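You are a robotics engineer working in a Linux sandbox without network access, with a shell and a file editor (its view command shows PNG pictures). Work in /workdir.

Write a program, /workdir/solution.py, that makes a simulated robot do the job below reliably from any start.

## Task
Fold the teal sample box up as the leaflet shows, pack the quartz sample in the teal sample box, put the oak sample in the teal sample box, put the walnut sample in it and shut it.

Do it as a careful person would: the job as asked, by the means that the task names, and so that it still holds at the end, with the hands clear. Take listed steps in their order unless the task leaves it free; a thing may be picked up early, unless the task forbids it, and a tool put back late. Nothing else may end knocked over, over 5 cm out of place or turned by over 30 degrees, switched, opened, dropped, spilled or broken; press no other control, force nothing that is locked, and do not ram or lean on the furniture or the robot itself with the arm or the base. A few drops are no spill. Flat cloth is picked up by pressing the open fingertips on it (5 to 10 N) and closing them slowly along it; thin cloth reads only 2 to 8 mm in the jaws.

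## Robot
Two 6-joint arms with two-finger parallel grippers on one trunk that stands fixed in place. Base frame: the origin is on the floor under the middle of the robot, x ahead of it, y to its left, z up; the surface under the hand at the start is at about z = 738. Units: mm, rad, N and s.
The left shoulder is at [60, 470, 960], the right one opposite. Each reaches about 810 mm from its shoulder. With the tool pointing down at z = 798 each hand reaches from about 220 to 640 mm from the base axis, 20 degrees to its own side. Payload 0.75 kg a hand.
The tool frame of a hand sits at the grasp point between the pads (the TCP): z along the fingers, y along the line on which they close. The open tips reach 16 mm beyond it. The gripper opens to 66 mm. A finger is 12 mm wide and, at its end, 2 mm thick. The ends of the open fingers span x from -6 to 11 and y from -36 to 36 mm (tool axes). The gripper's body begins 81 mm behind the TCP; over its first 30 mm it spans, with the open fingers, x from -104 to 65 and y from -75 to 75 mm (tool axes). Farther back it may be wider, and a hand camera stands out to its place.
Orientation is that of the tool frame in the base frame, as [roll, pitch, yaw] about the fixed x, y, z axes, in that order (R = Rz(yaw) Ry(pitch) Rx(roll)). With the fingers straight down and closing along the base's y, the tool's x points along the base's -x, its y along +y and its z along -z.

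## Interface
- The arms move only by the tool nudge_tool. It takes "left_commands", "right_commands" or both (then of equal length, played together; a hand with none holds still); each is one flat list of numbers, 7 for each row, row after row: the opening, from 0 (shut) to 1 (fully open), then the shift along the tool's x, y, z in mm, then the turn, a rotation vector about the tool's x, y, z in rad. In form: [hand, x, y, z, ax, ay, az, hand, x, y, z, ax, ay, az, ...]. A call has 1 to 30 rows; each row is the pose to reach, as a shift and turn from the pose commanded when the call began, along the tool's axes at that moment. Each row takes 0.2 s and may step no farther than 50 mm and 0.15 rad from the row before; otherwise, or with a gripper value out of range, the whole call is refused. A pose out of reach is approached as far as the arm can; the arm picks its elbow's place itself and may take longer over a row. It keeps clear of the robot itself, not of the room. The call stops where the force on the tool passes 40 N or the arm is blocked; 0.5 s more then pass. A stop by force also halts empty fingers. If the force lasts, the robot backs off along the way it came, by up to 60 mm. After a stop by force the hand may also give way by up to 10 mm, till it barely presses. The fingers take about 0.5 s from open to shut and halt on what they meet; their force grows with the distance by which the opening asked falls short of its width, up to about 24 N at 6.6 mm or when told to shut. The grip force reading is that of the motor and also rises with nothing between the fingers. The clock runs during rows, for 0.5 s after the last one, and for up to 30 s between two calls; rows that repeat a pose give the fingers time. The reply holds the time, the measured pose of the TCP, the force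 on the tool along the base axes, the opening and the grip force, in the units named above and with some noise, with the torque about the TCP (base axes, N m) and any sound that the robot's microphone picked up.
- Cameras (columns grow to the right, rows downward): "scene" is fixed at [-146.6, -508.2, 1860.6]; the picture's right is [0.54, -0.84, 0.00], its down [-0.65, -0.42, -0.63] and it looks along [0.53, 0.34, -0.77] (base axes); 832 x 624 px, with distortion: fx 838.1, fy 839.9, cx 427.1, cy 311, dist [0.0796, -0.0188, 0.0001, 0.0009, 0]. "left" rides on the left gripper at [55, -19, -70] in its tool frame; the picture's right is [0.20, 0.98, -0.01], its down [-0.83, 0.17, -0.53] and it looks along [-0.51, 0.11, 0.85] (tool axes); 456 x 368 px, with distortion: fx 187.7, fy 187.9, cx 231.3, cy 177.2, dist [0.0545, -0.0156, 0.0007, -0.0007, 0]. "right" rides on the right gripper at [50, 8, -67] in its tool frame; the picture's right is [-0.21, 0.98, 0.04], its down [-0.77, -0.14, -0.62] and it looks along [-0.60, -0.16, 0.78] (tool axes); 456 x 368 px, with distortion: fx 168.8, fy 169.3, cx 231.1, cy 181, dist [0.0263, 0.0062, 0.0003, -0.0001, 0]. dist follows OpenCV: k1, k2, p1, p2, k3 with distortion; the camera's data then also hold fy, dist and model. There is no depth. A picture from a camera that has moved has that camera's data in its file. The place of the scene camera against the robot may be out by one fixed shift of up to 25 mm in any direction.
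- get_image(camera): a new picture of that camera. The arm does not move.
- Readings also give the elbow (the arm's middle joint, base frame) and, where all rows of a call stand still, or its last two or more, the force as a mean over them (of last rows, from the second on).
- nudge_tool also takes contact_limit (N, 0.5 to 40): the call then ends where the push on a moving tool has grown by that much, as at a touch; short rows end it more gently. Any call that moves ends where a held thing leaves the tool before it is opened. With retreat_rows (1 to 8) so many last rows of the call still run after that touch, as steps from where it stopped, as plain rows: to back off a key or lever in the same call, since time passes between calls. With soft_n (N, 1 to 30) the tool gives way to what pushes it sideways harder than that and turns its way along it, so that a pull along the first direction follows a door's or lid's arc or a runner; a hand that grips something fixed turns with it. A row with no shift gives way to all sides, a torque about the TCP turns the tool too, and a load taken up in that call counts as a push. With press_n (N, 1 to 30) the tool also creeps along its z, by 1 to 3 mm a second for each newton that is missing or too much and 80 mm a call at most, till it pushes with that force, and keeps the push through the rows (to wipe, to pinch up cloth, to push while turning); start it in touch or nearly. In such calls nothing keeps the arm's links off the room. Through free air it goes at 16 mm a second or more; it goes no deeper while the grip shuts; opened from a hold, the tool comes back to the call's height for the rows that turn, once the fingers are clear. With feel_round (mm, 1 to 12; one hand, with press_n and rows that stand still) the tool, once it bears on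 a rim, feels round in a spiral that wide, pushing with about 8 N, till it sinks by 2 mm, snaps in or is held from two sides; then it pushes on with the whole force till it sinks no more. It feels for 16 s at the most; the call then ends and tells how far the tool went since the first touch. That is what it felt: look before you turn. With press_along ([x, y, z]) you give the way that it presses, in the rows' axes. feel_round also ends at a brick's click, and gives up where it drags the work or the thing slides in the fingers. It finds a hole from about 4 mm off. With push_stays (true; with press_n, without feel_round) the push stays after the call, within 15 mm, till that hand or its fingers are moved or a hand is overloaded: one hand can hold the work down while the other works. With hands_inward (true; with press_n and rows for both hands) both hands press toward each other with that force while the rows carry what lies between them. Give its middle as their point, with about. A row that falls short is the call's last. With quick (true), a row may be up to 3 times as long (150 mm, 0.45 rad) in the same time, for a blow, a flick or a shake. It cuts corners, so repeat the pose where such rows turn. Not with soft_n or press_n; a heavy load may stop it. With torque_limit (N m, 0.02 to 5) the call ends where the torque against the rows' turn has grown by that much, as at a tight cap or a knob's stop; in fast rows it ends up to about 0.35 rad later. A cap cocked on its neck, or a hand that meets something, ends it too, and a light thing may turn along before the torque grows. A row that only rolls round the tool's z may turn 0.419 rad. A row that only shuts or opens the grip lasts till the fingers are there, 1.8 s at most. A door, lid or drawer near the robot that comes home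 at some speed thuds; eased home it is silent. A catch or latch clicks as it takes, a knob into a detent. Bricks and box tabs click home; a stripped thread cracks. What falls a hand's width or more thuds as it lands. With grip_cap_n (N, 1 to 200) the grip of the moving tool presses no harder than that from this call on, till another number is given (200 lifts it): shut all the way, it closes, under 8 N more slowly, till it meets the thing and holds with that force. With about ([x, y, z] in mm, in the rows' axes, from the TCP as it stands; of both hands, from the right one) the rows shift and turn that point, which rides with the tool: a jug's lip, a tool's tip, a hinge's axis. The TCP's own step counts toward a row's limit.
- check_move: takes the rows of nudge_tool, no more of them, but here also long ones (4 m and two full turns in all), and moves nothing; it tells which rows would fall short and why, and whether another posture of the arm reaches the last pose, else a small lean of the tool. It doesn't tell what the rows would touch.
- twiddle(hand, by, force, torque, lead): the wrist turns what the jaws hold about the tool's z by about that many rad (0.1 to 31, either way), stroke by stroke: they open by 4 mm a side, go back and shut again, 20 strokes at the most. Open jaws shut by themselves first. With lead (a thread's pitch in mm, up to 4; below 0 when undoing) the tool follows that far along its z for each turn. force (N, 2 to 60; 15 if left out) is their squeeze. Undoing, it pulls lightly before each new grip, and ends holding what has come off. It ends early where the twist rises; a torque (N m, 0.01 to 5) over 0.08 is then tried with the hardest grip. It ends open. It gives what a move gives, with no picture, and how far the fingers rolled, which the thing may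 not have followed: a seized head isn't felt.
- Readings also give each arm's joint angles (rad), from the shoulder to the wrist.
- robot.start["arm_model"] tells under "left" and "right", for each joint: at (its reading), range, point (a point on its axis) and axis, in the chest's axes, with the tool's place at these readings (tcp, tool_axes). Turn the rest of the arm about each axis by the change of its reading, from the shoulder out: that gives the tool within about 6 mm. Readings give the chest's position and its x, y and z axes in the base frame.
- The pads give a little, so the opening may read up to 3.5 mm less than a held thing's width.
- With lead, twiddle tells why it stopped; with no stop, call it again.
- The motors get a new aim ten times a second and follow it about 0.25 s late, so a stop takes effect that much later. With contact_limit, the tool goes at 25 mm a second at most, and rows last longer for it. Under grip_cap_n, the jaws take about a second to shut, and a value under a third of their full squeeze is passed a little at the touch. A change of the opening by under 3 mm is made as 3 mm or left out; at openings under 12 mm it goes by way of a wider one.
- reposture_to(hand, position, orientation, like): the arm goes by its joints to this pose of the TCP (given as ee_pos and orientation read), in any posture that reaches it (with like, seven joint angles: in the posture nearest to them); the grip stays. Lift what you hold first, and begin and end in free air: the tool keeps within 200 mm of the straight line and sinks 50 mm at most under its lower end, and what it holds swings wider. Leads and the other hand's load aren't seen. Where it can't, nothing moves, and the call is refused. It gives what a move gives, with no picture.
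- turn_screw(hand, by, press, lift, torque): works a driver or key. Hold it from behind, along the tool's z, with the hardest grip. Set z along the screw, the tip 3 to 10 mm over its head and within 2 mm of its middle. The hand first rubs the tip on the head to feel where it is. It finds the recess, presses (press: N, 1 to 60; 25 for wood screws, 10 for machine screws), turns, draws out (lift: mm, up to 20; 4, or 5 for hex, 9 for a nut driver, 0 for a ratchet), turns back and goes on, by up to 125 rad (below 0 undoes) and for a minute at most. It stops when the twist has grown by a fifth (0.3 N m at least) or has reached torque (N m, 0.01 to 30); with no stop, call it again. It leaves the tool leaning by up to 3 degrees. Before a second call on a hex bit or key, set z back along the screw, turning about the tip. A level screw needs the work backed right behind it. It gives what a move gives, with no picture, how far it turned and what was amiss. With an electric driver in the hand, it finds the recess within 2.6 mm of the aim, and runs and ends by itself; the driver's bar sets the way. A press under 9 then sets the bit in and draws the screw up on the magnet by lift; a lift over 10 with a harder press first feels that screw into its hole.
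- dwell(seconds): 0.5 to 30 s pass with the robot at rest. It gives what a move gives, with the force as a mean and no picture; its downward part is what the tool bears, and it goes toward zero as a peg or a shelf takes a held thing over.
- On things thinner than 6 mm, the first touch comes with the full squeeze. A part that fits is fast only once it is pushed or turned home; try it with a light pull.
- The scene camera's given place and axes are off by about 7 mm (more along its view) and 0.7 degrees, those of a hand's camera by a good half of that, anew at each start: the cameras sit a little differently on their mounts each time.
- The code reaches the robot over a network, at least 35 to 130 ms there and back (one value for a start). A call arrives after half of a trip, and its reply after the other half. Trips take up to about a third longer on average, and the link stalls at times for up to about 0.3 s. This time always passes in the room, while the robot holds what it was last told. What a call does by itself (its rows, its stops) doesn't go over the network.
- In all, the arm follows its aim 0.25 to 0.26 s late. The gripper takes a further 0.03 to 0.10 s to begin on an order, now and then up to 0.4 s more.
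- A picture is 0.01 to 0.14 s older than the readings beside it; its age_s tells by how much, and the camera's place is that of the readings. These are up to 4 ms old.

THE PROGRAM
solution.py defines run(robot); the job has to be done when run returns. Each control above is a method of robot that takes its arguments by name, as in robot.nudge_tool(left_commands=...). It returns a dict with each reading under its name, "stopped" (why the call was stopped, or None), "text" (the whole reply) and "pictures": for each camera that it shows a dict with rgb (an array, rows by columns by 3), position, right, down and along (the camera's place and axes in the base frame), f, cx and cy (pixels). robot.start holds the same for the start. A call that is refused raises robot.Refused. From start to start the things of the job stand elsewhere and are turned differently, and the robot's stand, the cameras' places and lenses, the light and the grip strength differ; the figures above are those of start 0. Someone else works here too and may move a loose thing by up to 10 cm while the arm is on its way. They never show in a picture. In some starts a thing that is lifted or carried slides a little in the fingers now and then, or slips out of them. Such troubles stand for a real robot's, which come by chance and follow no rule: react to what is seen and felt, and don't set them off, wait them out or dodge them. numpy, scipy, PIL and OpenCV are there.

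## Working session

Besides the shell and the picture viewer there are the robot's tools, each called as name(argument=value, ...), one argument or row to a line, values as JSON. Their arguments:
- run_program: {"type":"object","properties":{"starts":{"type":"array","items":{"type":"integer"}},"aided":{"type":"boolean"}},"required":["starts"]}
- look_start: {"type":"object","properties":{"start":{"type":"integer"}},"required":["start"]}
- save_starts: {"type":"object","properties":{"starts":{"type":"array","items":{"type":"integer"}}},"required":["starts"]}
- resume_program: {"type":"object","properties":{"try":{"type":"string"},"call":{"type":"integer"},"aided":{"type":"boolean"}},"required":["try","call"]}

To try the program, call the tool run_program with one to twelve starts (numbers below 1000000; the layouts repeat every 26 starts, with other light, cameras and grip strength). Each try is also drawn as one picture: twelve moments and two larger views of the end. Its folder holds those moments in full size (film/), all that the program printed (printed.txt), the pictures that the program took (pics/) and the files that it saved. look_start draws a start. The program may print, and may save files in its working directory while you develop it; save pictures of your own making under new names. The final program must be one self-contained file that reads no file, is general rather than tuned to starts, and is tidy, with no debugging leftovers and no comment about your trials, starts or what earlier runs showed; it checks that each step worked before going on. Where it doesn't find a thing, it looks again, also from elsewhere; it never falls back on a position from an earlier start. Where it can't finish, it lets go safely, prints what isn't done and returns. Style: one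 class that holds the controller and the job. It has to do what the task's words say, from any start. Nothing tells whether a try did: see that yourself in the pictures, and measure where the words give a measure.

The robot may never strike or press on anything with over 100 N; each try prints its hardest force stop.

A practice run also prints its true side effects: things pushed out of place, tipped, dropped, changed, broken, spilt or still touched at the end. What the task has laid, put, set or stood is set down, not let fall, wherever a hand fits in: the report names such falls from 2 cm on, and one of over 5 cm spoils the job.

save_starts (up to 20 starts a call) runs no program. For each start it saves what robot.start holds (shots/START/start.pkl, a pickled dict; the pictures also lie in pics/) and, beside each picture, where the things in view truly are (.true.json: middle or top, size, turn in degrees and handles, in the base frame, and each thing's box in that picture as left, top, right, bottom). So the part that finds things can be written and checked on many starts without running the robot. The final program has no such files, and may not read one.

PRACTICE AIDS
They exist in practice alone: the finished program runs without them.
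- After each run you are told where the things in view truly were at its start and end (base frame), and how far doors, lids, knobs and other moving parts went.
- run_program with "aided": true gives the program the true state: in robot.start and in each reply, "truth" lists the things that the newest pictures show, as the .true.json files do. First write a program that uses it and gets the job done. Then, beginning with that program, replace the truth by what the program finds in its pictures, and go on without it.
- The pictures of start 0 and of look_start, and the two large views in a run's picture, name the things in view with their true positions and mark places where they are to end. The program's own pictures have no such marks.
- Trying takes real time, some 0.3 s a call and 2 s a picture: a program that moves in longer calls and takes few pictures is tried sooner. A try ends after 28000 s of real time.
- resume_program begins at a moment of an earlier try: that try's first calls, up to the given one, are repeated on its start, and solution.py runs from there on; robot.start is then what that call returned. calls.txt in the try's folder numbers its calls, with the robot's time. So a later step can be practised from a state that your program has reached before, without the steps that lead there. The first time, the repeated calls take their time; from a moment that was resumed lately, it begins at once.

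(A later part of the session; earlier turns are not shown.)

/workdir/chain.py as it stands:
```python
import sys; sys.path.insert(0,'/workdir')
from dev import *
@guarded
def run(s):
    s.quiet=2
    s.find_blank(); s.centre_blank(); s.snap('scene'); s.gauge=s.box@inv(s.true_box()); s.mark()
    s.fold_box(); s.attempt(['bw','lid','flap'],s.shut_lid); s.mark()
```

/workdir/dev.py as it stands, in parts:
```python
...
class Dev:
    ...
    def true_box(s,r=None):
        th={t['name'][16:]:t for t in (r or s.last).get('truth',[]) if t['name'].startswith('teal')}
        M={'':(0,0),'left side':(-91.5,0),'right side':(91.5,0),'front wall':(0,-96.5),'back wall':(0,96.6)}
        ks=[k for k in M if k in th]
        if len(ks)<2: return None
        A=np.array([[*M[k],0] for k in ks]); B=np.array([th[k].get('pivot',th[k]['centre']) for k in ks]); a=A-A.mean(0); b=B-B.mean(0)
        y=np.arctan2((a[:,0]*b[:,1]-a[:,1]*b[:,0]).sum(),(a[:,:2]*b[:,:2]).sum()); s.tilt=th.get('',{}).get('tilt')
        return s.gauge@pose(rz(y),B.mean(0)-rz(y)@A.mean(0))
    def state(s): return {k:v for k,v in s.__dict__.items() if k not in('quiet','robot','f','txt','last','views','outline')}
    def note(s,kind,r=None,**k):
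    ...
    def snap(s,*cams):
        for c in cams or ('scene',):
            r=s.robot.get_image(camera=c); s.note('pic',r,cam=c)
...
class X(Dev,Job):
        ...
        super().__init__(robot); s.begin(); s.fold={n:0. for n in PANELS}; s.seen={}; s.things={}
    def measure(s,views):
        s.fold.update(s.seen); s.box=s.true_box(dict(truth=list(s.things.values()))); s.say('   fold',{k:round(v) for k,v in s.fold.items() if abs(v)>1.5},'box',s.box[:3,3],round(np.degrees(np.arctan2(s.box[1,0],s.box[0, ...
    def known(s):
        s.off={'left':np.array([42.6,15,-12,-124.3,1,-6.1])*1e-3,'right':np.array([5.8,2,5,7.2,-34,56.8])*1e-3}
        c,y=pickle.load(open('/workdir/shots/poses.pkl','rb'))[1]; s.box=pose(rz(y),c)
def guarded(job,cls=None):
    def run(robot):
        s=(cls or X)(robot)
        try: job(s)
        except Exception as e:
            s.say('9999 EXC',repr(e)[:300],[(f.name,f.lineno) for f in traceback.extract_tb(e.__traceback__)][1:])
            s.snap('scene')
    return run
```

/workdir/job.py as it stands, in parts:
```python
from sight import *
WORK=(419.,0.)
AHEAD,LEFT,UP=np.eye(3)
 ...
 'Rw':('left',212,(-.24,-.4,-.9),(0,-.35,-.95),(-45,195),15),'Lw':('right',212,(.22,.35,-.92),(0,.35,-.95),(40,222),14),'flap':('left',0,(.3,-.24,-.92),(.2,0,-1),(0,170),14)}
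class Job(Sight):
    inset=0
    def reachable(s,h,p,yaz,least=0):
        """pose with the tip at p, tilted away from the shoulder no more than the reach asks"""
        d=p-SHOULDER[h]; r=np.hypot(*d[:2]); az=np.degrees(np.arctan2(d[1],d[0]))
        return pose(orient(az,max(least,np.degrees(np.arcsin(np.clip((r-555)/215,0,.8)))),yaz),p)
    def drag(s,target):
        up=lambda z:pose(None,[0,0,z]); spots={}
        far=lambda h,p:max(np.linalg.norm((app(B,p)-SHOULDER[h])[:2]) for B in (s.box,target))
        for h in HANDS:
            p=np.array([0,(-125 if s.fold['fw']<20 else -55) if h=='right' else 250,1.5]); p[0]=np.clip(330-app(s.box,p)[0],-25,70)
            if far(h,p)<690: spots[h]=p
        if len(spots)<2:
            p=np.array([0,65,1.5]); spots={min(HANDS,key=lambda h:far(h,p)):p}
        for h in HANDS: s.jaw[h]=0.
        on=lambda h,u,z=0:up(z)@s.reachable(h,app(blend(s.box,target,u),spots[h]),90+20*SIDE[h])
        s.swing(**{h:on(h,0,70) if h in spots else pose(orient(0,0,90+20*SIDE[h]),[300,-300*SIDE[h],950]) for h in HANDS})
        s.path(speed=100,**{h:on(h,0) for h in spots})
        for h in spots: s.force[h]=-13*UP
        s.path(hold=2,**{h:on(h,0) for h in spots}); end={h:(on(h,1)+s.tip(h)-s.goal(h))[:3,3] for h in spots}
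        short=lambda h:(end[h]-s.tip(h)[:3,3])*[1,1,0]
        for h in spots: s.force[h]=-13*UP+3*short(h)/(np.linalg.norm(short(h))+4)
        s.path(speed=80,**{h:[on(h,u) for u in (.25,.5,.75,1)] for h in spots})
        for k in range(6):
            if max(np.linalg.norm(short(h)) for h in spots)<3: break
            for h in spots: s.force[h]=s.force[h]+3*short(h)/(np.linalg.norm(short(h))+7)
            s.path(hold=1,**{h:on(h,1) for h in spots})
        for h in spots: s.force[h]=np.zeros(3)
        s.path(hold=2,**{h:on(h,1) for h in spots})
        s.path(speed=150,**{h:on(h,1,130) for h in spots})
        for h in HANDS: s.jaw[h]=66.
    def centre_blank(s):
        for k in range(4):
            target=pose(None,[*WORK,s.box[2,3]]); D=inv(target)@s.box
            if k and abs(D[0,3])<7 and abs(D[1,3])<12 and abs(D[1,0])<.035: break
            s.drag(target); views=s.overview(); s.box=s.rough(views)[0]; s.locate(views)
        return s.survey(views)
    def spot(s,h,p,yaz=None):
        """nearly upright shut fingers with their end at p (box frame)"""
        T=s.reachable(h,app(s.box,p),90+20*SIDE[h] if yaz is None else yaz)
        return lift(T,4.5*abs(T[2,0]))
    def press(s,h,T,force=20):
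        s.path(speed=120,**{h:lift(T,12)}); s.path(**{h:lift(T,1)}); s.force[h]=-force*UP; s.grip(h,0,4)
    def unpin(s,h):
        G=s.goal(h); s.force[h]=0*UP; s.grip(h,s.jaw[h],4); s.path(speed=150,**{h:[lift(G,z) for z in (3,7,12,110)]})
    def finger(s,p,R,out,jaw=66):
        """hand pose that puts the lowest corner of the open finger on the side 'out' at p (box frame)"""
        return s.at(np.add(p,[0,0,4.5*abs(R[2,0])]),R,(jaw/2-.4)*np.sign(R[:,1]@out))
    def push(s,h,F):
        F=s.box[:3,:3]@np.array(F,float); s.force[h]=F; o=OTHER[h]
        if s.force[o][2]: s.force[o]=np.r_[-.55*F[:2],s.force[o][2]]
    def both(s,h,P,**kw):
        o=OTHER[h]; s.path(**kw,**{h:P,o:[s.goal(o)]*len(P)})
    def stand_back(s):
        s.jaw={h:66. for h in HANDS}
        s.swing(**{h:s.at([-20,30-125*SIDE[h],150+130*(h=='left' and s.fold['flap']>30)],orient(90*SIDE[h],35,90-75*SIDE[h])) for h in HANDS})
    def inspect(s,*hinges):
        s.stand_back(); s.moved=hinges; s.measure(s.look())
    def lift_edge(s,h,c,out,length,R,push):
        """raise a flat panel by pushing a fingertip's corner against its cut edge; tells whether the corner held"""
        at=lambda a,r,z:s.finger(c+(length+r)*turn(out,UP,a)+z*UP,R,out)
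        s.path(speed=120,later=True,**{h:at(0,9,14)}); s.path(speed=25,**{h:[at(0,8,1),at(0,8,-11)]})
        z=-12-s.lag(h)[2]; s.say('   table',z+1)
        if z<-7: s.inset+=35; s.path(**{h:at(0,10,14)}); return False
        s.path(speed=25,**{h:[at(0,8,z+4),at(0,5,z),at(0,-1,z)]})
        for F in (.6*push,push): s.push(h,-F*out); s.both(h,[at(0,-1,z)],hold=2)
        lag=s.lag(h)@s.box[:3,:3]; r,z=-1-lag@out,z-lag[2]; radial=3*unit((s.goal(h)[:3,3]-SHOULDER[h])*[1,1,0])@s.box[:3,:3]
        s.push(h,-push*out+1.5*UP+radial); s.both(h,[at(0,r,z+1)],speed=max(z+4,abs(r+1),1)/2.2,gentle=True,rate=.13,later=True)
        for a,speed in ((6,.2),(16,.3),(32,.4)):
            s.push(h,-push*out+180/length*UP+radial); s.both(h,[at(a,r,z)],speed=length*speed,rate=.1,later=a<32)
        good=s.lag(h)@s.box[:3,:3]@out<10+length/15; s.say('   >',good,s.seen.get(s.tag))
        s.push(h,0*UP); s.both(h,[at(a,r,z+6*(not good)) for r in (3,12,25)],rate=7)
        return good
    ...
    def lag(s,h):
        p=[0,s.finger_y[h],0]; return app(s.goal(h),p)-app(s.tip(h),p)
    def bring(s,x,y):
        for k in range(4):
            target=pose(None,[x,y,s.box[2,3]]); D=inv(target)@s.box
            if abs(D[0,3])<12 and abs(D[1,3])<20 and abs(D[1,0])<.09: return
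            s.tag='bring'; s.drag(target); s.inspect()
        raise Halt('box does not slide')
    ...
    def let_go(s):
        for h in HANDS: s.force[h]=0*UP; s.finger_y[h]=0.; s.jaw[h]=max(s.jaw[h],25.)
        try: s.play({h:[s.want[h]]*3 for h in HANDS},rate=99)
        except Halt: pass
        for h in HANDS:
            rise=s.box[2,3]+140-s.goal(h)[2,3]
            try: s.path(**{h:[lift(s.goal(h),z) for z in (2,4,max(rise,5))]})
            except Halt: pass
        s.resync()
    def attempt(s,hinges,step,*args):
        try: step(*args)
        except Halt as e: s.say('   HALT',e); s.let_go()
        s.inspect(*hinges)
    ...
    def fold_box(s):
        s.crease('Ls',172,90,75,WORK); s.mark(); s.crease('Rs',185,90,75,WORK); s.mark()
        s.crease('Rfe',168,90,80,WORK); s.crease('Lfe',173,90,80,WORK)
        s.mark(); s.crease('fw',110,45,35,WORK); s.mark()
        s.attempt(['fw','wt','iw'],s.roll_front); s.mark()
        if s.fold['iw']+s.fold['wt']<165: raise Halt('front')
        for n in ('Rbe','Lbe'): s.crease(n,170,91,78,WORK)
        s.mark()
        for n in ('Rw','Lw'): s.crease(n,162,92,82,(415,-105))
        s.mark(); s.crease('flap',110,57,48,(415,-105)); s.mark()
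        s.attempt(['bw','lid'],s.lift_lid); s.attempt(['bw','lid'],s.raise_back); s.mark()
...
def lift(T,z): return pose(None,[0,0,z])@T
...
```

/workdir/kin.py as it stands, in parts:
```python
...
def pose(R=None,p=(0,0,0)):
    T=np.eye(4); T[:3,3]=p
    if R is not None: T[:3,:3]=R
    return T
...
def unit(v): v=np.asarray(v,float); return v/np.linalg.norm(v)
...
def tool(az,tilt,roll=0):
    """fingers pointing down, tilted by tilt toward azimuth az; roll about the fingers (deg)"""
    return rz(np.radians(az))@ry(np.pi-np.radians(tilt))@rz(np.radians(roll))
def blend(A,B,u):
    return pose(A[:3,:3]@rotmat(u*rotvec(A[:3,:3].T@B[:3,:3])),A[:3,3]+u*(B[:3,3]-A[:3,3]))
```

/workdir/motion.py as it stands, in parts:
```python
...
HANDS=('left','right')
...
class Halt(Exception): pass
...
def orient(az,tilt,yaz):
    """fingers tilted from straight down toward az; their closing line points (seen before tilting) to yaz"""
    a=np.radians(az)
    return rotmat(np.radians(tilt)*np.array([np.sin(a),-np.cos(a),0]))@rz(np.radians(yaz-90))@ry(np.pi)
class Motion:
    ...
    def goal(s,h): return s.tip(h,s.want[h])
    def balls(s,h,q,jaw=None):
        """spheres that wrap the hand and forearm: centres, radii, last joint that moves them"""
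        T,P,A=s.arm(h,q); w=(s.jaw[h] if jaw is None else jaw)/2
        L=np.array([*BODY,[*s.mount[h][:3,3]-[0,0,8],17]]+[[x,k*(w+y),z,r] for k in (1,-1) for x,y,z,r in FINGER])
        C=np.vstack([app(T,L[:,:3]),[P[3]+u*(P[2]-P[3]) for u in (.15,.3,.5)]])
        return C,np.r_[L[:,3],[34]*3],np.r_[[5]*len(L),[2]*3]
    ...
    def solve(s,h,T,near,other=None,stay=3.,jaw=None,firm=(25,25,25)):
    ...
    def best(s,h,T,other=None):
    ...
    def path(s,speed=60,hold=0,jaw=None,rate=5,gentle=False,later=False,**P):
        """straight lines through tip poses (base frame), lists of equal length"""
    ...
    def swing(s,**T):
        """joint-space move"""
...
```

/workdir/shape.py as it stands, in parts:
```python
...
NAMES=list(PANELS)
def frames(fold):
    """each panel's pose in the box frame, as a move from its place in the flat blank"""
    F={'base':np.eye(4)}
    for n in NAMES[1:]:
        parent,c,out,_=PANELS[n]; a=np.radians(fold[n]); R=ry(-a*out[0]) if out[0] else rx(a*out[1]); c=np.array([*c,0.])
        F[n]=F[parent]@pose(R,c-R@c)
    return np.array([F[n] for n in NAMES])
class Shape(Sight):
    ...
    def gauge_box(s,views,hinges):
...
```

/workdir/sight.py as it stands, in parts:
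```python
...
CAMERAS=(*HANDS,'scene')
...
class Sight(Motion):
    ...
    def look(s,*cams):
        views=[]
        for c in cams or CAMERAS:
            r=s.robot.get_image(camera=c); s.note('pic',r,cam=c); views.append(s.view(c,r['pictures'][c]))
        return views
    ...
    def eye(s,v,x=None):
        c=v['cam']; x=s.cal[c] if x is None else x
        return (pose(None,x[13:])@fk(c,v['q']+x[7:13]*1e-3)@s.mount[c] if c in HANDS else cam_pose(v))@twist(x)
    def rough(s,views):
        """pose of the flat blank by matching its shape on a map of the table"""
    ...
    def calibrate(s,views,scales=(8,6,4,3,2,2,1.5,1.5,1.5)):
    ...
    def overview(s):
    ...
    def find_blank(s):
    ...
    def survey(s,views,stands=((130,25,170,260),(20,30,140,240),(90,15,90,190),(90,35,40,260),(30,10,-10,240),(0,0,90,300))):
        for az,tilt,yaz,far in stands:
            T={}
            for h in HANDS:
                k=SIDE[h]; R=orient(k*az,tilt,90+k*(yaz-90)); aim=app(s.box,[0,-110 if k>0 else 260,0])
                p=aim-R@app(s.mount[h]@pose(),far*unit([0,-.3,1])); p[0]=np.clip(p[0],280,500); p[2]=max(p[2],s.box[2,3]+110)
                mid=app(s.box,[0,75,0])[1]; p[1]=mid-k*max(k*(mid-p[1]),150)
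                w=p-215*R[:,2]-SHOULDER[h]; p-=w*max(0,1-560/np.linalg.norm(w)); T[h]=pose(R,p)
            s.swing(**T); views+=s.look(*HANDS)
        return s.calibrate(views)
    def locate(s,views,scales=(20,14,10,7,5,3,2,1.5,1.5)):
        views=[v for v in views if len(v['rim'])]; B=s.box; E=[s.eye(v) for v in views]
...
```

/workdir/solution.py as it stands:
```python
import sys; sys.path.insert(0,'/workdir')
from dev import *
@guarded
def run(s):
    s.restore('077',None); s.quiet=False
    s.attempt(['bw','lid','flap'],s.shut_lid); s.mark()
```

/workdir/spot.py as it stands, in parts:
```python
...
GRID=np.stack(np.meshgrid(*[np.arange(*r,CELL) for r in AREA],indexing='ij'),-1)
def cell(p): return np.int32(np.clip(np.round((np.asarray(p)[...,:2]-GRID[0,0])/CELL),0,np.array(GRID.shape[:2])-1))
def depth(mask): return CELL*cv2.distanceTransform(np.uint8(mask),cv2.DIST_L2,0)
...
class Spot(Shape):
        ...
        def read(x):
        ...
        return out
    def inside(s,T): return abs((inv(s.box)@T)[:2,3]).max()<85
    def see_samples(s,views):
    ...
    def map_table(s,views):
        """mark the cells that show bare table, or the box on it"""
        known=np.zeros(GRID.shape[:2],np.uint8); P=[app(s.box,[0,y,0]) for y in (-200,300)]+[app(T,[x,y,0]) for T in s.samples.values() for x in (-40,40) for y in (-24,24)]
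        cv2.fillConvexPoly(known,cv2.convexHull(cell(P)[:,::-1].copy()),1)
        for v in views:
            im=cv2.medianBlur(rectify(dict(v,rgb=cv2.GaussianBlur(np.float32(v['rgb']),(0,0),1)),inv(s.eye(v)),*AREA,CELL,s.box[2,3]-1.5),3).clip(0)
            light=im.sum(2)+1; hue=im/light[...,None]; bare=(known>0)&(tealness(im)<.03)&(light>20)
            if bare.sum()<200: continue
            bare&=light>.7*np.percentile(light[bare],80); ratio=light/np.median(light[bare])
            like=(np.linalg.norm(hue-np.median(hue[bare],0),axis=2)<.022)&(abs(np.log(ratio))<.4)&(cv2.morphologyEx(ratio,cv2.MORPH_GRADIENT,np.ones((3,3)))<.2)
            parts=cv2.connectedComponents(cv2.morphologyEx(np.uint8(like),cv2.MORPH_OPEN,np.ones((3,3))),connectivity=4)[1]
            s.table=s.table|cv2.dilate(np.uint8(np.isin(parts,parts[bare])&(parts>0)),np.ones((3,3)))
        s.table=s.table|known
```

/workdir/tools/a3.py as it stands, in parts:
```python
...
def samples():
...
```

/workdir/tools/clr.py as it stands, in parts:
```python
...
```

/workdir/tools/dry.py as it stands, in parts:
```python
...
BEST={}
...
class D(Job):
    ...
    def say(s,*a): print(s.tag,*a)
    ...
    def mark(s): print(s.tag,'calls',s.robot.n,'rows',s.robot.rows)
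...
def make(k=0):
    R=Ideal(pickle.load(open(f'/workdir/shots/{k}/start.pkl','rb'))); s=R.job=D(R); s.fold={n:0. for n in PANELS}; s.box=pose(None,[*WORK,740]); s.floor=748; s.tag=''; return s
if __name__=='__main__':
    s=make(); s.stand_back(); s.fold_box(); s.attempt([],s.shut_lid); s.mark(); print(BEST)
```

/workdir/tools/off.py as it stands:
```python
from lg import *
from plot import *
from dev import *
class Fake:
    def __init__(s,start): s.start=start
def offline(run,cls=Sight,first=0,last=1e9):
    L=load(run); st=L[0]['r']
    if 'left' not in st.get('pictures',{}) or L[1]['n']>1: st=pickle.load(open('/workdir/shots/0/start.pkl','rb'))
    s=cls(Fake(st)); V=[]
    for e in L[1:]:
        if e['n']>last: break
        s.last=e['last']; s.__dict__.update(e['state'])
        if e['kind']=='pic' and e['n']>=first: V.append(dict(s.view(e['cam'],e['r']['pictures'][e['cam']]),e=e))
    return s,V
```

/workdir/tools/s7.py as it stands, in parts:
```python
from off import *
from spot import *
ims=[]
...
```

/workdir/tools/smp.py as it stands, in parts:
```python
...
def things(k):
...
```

View /workdir/pics/a.png

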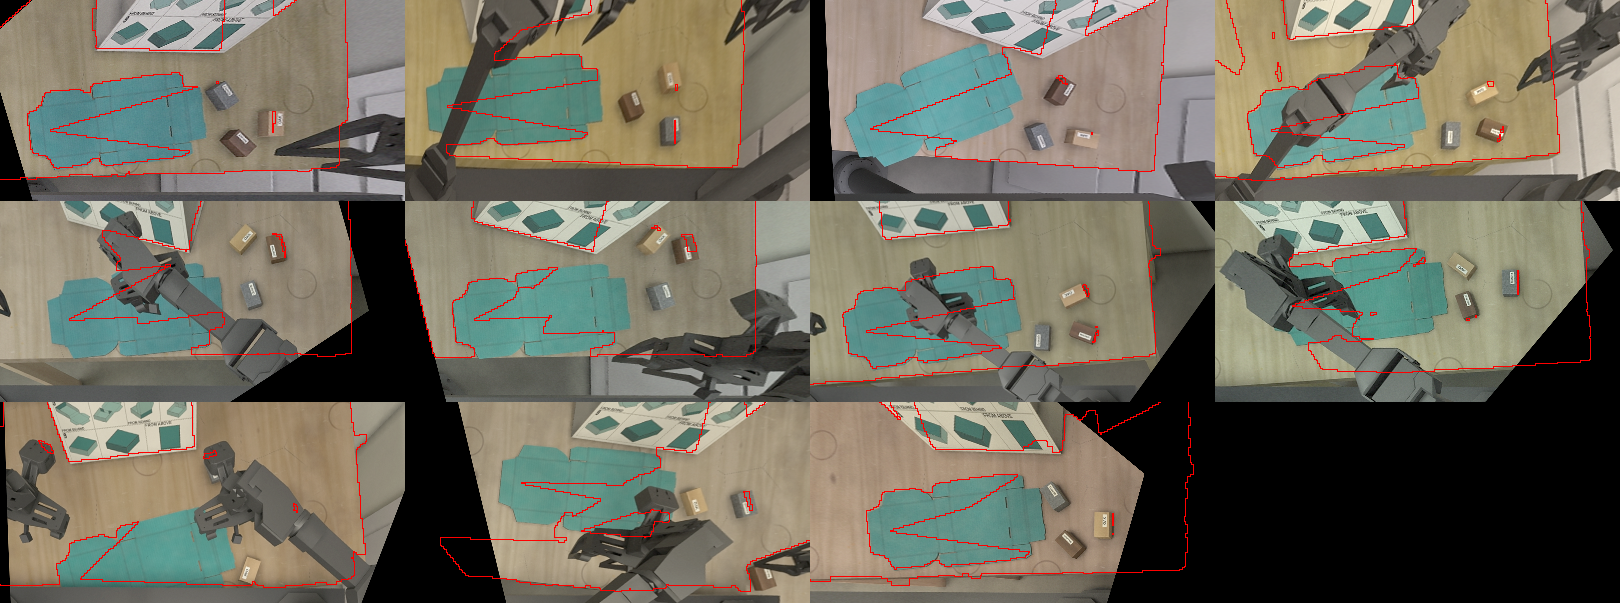

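```bash
cd /workdir && python3 - <<'E'
s=open('spot.py').read()
s=s.replace("        s.table=s.table|known\n","        s.table=cv2.morphologyEx(s.table|known|s.cover([s.box],.85),cv2.MORPH_CLOSE,np.ones((9,9)))\n")
s+='''    def cover(s,poses,size=1):
        """cells that the box sweeps over between these poses"""
        m=np.zeros(GRID.shape[:2],np.uint8)
        for F,P in zip(frames(s.fold),s.mesh['hull']):
            cv2.fillConvexPoly(m,cv2.convexHull(cell(np.vstack([app(B,size*app(F,P)) for B in poses]))[:,::-1].copy()),1)
        return m
'''
open('spot.py','w').write(s)
s=open('job.py').read()
s=s.replace("from sight import *","from spot import *").replace("class Job(Sight)","SLOTS={'quartz':(0,38,0),'oak':(35,-34,90),'walnut':(-35,-34,90)}\nPACK=(415.,-105.)\nclass Job(Spot)")
a=s.index("    def centre_blank"); b=s.index("    def spot(")
s=s[:a]+'''    def centre_blank(s):
        for k in range(5):
            target=pose(None,[*WORK,s.box[2,3]]); D=inv(target)@s.box
            if k and abs(D[0,3])<9 and abs(D[1,3])<15 and abs(D[1,0])<.05: break
            s.make_room(target); s.tag='centre'; s.drag(target); views=s.overview(); s.box=s.rough(views)[0]; s.locate(views); s.see_samples(views)
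        return s.survey(views)
    def fits(s,poses):
        """whether the right hand can follow these poses without leaving their orientation"""
        h='right'; other=s.balls('left',s.want['left'])
        try: q=s.best(h,poses[0],other)
        except Halt: return False
        for A,B in zip(poses,poses[1:]):
            for u in (.25,.5,.75,1):
                q,miss,twisted=s.solve(h,blend(A,B,u),q,other,stay=1.)
                if miss>1 or twisted>.07: return False
        return True
    def grasps(s,T,most=48):
        """hand poses that close across a sample's width, the most upright first"""
        out=[]
        for tilt in (0,10,-10,20,-20,30,-30,39,-39,47,-47):
            for skew in (0,18,-18):
                for flip in (0,180):
                    R=T[:3,:3]@tool(flip+skew,tilt)
                    if abs(tilt)+abs(skew)*(most<40)<=most: out.append((abs(tilt)+2*abs(skew)+4*R[0,0],pose(R,T[:3,3]-(15-4*abs(R[2,0]))*UP+5*R[:,2]*[1,1,0])))
        return [G for _,G in sorted(out,key=lambda o:o[0])]
    def find_sample(s,name,stands=((400,-330,0),(330,-600,-60),(450,-130,30),(520,-520,0),(360,-330,120))):
        for k,(x,y,az) in enumerate(stands):
            s.jaw['right']=66.; s.swing(right=pose(orient(0,0,90+az),[x,y,s.box[2,3]+240]))
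            views=s.look('right','scene'); seen=s.see_samples(views); s.map_table(views)
            if name in seen: return
        raise Halt(f'the {name} sample is not to be seen')
    def rake(s,T):
        """pull a sample that is out of the jaws' reach toward the shoulder"""
        h='right'; d=(T[:3,3]-SHOULDER[h])*[1,1,0]; u=unit(d); az=np.degrees(np.arctan2(u[1],u[0])); s.tag='rake'; start=min(38,738-np.linalg.norm(d))
        at=lambda r,z:pose(orient(az,46,az+90),T[:3,3]+r*u+z*UP); s.jaw[h]=34.
        s.swing(right=at(start,60)); s.path(right=at(start,-9)); s.path(right=at(start-110,-9)); s.path(right=[at(start-105,-5),at(start-105,80)])
    def carry(s,name,route,most=48,pause=None):
        """pick a sample up and take it along the poses that route gives for a grasp; False if no grasp suits"""
        h='right'; s.jaw[h]=66.
        for k in range(4):
            T=s.samples[name]; s.tag='pick'
            plan=next(([G,*P] for G in s.grasps(T,most) if s.fits([lift(G,90),G]) for P in route(G) if s.fits([lift(G,90),G,*P,lift(P[-1],90)])),None)
            if plan is None: return False
            s.swing(right=lift(plan[0],90))
            if name not in s.see_samples(s.look(h)): s.find_sample(name)
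            elif abs(app(inv(T)@s.samples[name],40*np.eye(3))-40*np.eye(3)).max()<10: break
        G=s.samples[name]@inv(T)@plan[0]; s.path(right=[lift(G,30),G],hold=1)
        if s.lag(h)[2]<-7: raise Halt('a finger came down on something')
        if not 41<s.grip(h,0,2)<52: raise Halt(f'no hold on the {name} sample')
        s.carrying=True; s.tag='carry'; s.path(right=plan[1])
        s.path(speed=90,right=plan[2:-1]); s.path(speed=30,right=lift(plan[-1],-2),hold=1); s.carrying=False
        if s.lag(h)[2]<-12: s.say('   HIGH')
        s.grip(h,57,2); s.path(speed=90,right=[lift(plan[-1],25),lift(plan[-1],100)]); s.grip(h,66,1)
        if name not in s.see_samples(s.look(h)): s.find_sample(name)
        return True
    def park(s,name,zone):
        T=s.samples[name]; far=np.linalg.norm(GRID-SHOULDER['right'][:2],axis=2)
        room=np.minimum.reduce([depth(1-zone)-55,depth(s.table)-42,535-far,far-260,GRID[...,0]-285]+[np.linalg.norm(GRID-S[:2,3],axis=2)-100 for n,S in s.samples.items() if n!=name])
        worth=np.minimum(room,25)-.04*np.linalg.norm(GRID-T[:2,3],axis=2); i=np.unravel_index(worth.argmax(),worth.shape); s.say('   park',name,T[:2,3],GRID[i],room[i])
        if room[i]<-8: raise Halt('no room on the table')
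        def route(G):
            for a in (0,.8,-.8):
                E=pose(rz(a),[*GRID[i],0])@pose(None,[*-T[:2,3],0])@G; yield [lift(G,30),lift(E,30),E]
        if not s.carry(name,route): s.rake(s.samples[name]); s.find_sample(name)
    def zone(s,target):
        """cells that the box and the fingers need, now and later"""
        m=s.cover([blend(s.box,target,u) for u in (0,.25,.5,.75,1)]); X,Y=GRID[...,0]-WORK[0],GRID[...,1]
        return m|(abs(X-10)<110)&(Y>-208)|(abs(X)<20)&(Y>-242)
    def make_room(s,target):
        moved=False
        for k in range(12):
            zone=s.zone(target); gap=depth(1-zone)
            near=[n for n,T in s.samples.items() if gap[tuple(cell(T[:3,3]))]<46 and not s.inside(T)]
            if not near:
                if moved: s.inspect()
                return
            name=min(near,key=lambda n:np.linalg.norm(s.samples[n][:3,3]-SHOULDER['right'])); moved=True
            try: s.park(name,zone)
            except Halt as e: s.say('   HALT',e); s.let_go(); s.find_sample(name)
        raise Halt('a sample stays in the way')
    def packed(s,name):
        P=app(inv(s.box)@s.samples[name],[[x,y,0] for x in (-40,40) for y in (-24,24)])
        return abs(P[:,0]).max()<78 and -82<P[:,1].min() and P[:,1].max()<93
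    def pack(s,name):
        x,y,yaw=SLOTS[name]
        def route(G):
            here=inv(s.box)@G; z=here[2,3]+3*(not s.inside(G))
            for R in sorted((tool(yaw+a,0) for a in (0,180)),key=lambda R:-R[:,0]@here[:3,0]):
                at=lambda x,y,up:s.at([x,y,z+up],R); edge=np.clip(here[:2,3],-155,155)
                yield [lift(G,30),*([] if s.inside(G) else [at(*edge,30),at(*edge,64),at(*np.clip(edge,-36,36),64)]),at(x,y,30),at(x,y,0)]
        for k in range(7):
            s.inspect(); s.find_sample(name)
            if s.packed(name): return
            try:
                if not s.carry(name,route,0): s.park(name,s.zone(s.box))
            except Halt as e: s.say('   HALT',e); s.let_go()
            if s.packed(name): return
        raise Halt(f'the {name} sample is not in the box')
    def whole(s):
        s.find_blank()
        for n in SLOTS:
            if n not in s.samples: s.find_sample(n)
        s.mark(); s.centre_blank(); s.snap('scene'); s.gauge=s.box@inv(s.true_box()); s.mark()
        s.fold_box(); s.finish()
    def finish(s):
        for n in SLOTS: s.pack(n)
        s.inspect('bw','lid'); s.mark(); s.attempt(['bw','lid','flap'],s.shut_lid); s.mark()
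'''+s[b:]
a=s.index("    def stand_back"); b=s.index("    def lift_edge")
s=s[:a]+'''    def inspect(s,*hinges):
        s.jaw={h:66. for h in HANDS}; up=130*(s.fold['flap']>30); views=[]; s.moved=hinges
        for left,right,cams in ((s.at([-20,175+90*(s.fold['Lbe']>60 and 'Lbe' not in hinges),170+up],orient(-90,35,165)),s.at([-20,-115,170],orient(90,35,15)),HANDS),
                                (s.at([-150,230,200+up],orient(0,10,90)),s.at([-150,-170,200],orient(0,10,90)),CAMERAS)):
            s.swing(left=left,right=right); views+=s.look(*cams)
        s.measure(views)
    def measure(s,views):
        s.see_samples([v for v in views if v['cam']!='left']); return s.gauge_box(views,s.moved)
'''+s[b:]
s=s.replace("            if abs(D[0,3])<12 and abs(D[1,3])<20 and abs(D[1,0])<.09: return\n","            s.make_room(target)\n            if abs(D[0,3])<12 and abs(D[1,3])<20 and abs(D[1,0])<.09: return\n")
s=s.replace("(415,-105)","PACK").replace("s.jaw[h]=max(s.jaw[h],25.)","s.jaw[h]=min(66,max(s.last[h+'_gripper_width']+12,25.)); s.carrying=False")
open('job.py','w').write(s)
s=open('dev.py').read()
a=s.index("    def measure"); b=s.index("    def known")
s=s[:a]+'''    def measure(s,views):
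        u=super().measure(views); B=s.true_box(dict(truth=list(s.things.values()))); D=inv(B)@s.box if B is not None else np.eye(4)
        err={k:round(s.fold[k]-v) for k,v in s.seen.items() if k in s.moved and abs(s.fold[k]-v)>2.5}
        for k,v in zip('XYA',(D[0,3],D[1,3],150*D[1,0])):
            if abs(v)>2: err[k]=round(v)
        if u>.002: err['u']=round(1000*u)
        s.say('   fold',{k:round(v) for k,v in (s.seen or s.fold).items() if abs(v)>1.5},'box',s.box[:3,3],round(np.degrees(np.arctan2(s.box[1,0],s.box[0,0])),1))
        if err: s.say('   > err',*[f'{k}{v:+}' for k,v in err.items()])
        s.truth=(B,dict(s.seen))
        if s.cheat: s.fold.update({k:v for k,v in s.seen.items() if k in s.cheat})
    cheat=()
'''+s[b:]
s=s.replace("'views','outline')","'views','outline','mesh')")
open('dev.py','w').write(s)
open('chain.py','w').write('''import sys; sys.path.insert(0,'/workdir')
from dev import *
@guarded
def run(s):
    s.quiet=2; s.cheat=('fw','wt','iw','bw','lid')
    s.whole()
''')
s=open('tools/dry.py').read()
s=s.replace("        s.stand_back()\n","        super().inspect(*hinges)\n").replace("    def drag","""    def look(s,*a): return []
    def measure(s,v): pass
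    def map_table(s,v): s.table=np.uint8((GRID[...,0]>200)&(GRID[...,1]>-600))
    def see_samples(s,v): return s.samples
    def grip(s,h,w,*a,**k):
        r=super().grip(h,w,*a,**k)
        if s.tag=='pick': s.held=min(s.samples,key=lambda n:np.linalg.norm((s.samples[n]-s.goal(h))[:3,3])); s.rel=inv(s.goal(h))@s.samples[s.held]; return 47
        if s.tag=='carry' and w==57: T=s.goal(h)@s.rel; s.samples[s.held]=pose(rz(np.arctan2(T[1,0],T[0,0])),[*T[:2,3],758.5])
        return r
    def rake(s,T): super().rake(T); T[:2,3]-=100*unit(T[:2,3]-[60,-470]); print('raked')
    def drag""")
s=s[:s.index("if __name__")]+'''if __name__=='__main__':
    from smp import things
    for k in sys.argv[1:]:
        s=make(); s.overview(); s.samples={n:pose(rz(np.radians(t['yaw'])),[*t['centre'][:2],758.5]) for n in SLOTS for t in [things(k)[n+' sample']]}; t0=time.time(); print('==',k)
        s.make_room(s.box)
        if len(sys.argv)==2: s.fold_box(); s.finish()
        else:
            s.box=pose(None,[*PACK,740]); s.fold.update({n:90 for n in NAMES},bw=30,lid=3,flap=57)
            for n in SLOTS: s.pack(n)
        print(round(time.time()-t0),'s')
    print({k:v[0] for k,v in BEST.items()})
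'''
open('tools/dry.py','w').write(s)
E
cp chain.py solution.py; cd tools; python3 dry.py 52 | tail -12; python3 dry.py 3 6 19 50 35 2>&1 | tr '\n' ' '
```

```text
== 52
== 3 pick    park walnut [ 234. -670.] [ 340. -530.] 26.356421265527047 1 s == 6 Traceback (most recent call last):   File "/workdir/tools/dry.py", line 44, in <module>     s.make_room(s.box)     ~~~~~~~~~~~^^^^^^^   File "/workdir/job.py", line 117, in make_room     try: s.park(name,zone)          ~~~~~~^^^^^^^^^^^   File "/workdir/job.py", line 97, in park     room=np.minimum.reduce([depth(1-zone)-55,depth(s.table)-42,535-far,far-260,GRID[...,0]-285]+[np.linalg.norm(GRID-S[:2,3],axis=2)-100 for n,S in s.samples.items() if n!=name])                                              ~~~~~^^^^^^^^^   File "/workdir/spot.py", line 6, in depth     def depth(mask): return CELL*cv2.distanceTransform(np.uint8(mask),cv2.DIST_L2,0)                                  ~~~~~~~~~~~~~~~~~~~~~^^^^^^^^^^^^^^^^^^^^^^^^^^^^^^ cv2.error: OpenCV(4.12.0) :-1: error: (-5:Bad argument) in function 'distanceTransform' > Overload resolution failed: >  - src is not a numpy array, neither a scalar >  - Expected Ptr<cv::UMat> for argument 'src'  Traceback (most recent call last):
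  File "/workdir/tools/dry.py", line 44, in <module>
    s.make_room(s.box)
    ~~~~~~~~~~~^^^^^^^
  File "/workdir/job.py", line 117, in make_room
    try: s.park(name,zone)
         ~~~~~~^^^^^^^^^^^
  File "/workdir/job.py", line 97, in park
    room=np.minimum.reduce([depth(1-zone)-55,depth(s.table)-42,535-far,far-260,GRID[...,0]-285]+[np.linalg.norm(GRID-S[:2,3],axis=2)-100 for n,S in s.samples.items() if n!=name])
                                             ~~~~~^^^^^^^^^
  File "/workdir/spot.py", line 6, in depth
    def depth(mask): return CELL*cv2.distanceTransform(np.uint8(mask),cv2.DIST_L2,0)
                                 ~~~~~~~~~~~~~~~~~~~~~^^^^^^^^^^^^^^^^^^^^^^^^^^^^^^
cv2.error: OpenCV(4.12.0) :-1: error: (-5:Bad argument) in function 'distanceTransform'
> Overload resolution failed:
>  - src is not a numpy array, neither a scalar
>  - Expected Ptr<cv::UMat> for argument 'src'
```

```bash
cd /workdir && python3 - <<'E'
s=open('sight.py').read()
s=s.replace("        return s.calibrate(views)\n    def locate","        s.calibrate(views); s.see_samples(views); s.map_table(views[:3])\n    def locate"); open('sight.py','w').write(s)
E
cd tools; sed -i 's/s=make(); s.overview();/s=make(); s.overview(); s.map_table(0);/' dry.py; python3 dry.py 52 2>&1| tail -8; python3 dry.py 6 19 50 35 2>&1 | tr '\n' ' '
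```

```text
pick    park oak [ 684. -160.] [ 535. -315.] 28.316016147634514
raked
pick    park walnut [ 654. -267.] [ 545. -315.] 25.834015275961292
carry calls 378 rows 3187
shut calls 397 rows 3327
shut calls 417 rows 3446
5 s
{'': 186, 'pick': 230, 'carry': 159, 'Ls': 18, 'preRs': 101, 'Rs': 20, 'Rfe': 29, 'Lfe': 15, 'fw': 38, 'roll': 16, 'Rbe': 28, 'Lbe': 17, 'bring': 137, 'preRw': 199, 'Rw': 16, 'preLw': 210, 'Lw': 14, 'flap': 29, 'lift': 21, 'bw': 68, 'rake': 260, 'shut': 52}
== 6     park walnut [296. -22.] [ 310. -285.] 25.0 carry    park oak [416. -92.] [ 505. -285.] 25.0 carry    park quartz [591. -80.] [ 565. -400.] 25.17159749578485 raked rake    park quartz [ 510.4 -139.2] [ 410. -370.] 27.459679279773752 1 s == 19 pick    park oak [ 245. -330.] [ 310. -330.] 25.0 1 s == 50     park walnut [ 598. -129.] [ 535. -285.] 25.0 carry    park quartz [536. -40.] [ 415. -320.] 25.0 1 s == 35 1 s {'': 186, 'pick': 133, 'carry': 148, 'rake': 334} 
```

```bash
cd /workdir && sed -i "s/def inside(s,T): return abs/def inside(s,T): return s.fold['fw']>80 and abs/" spot.py
```

```text
(no output)
```

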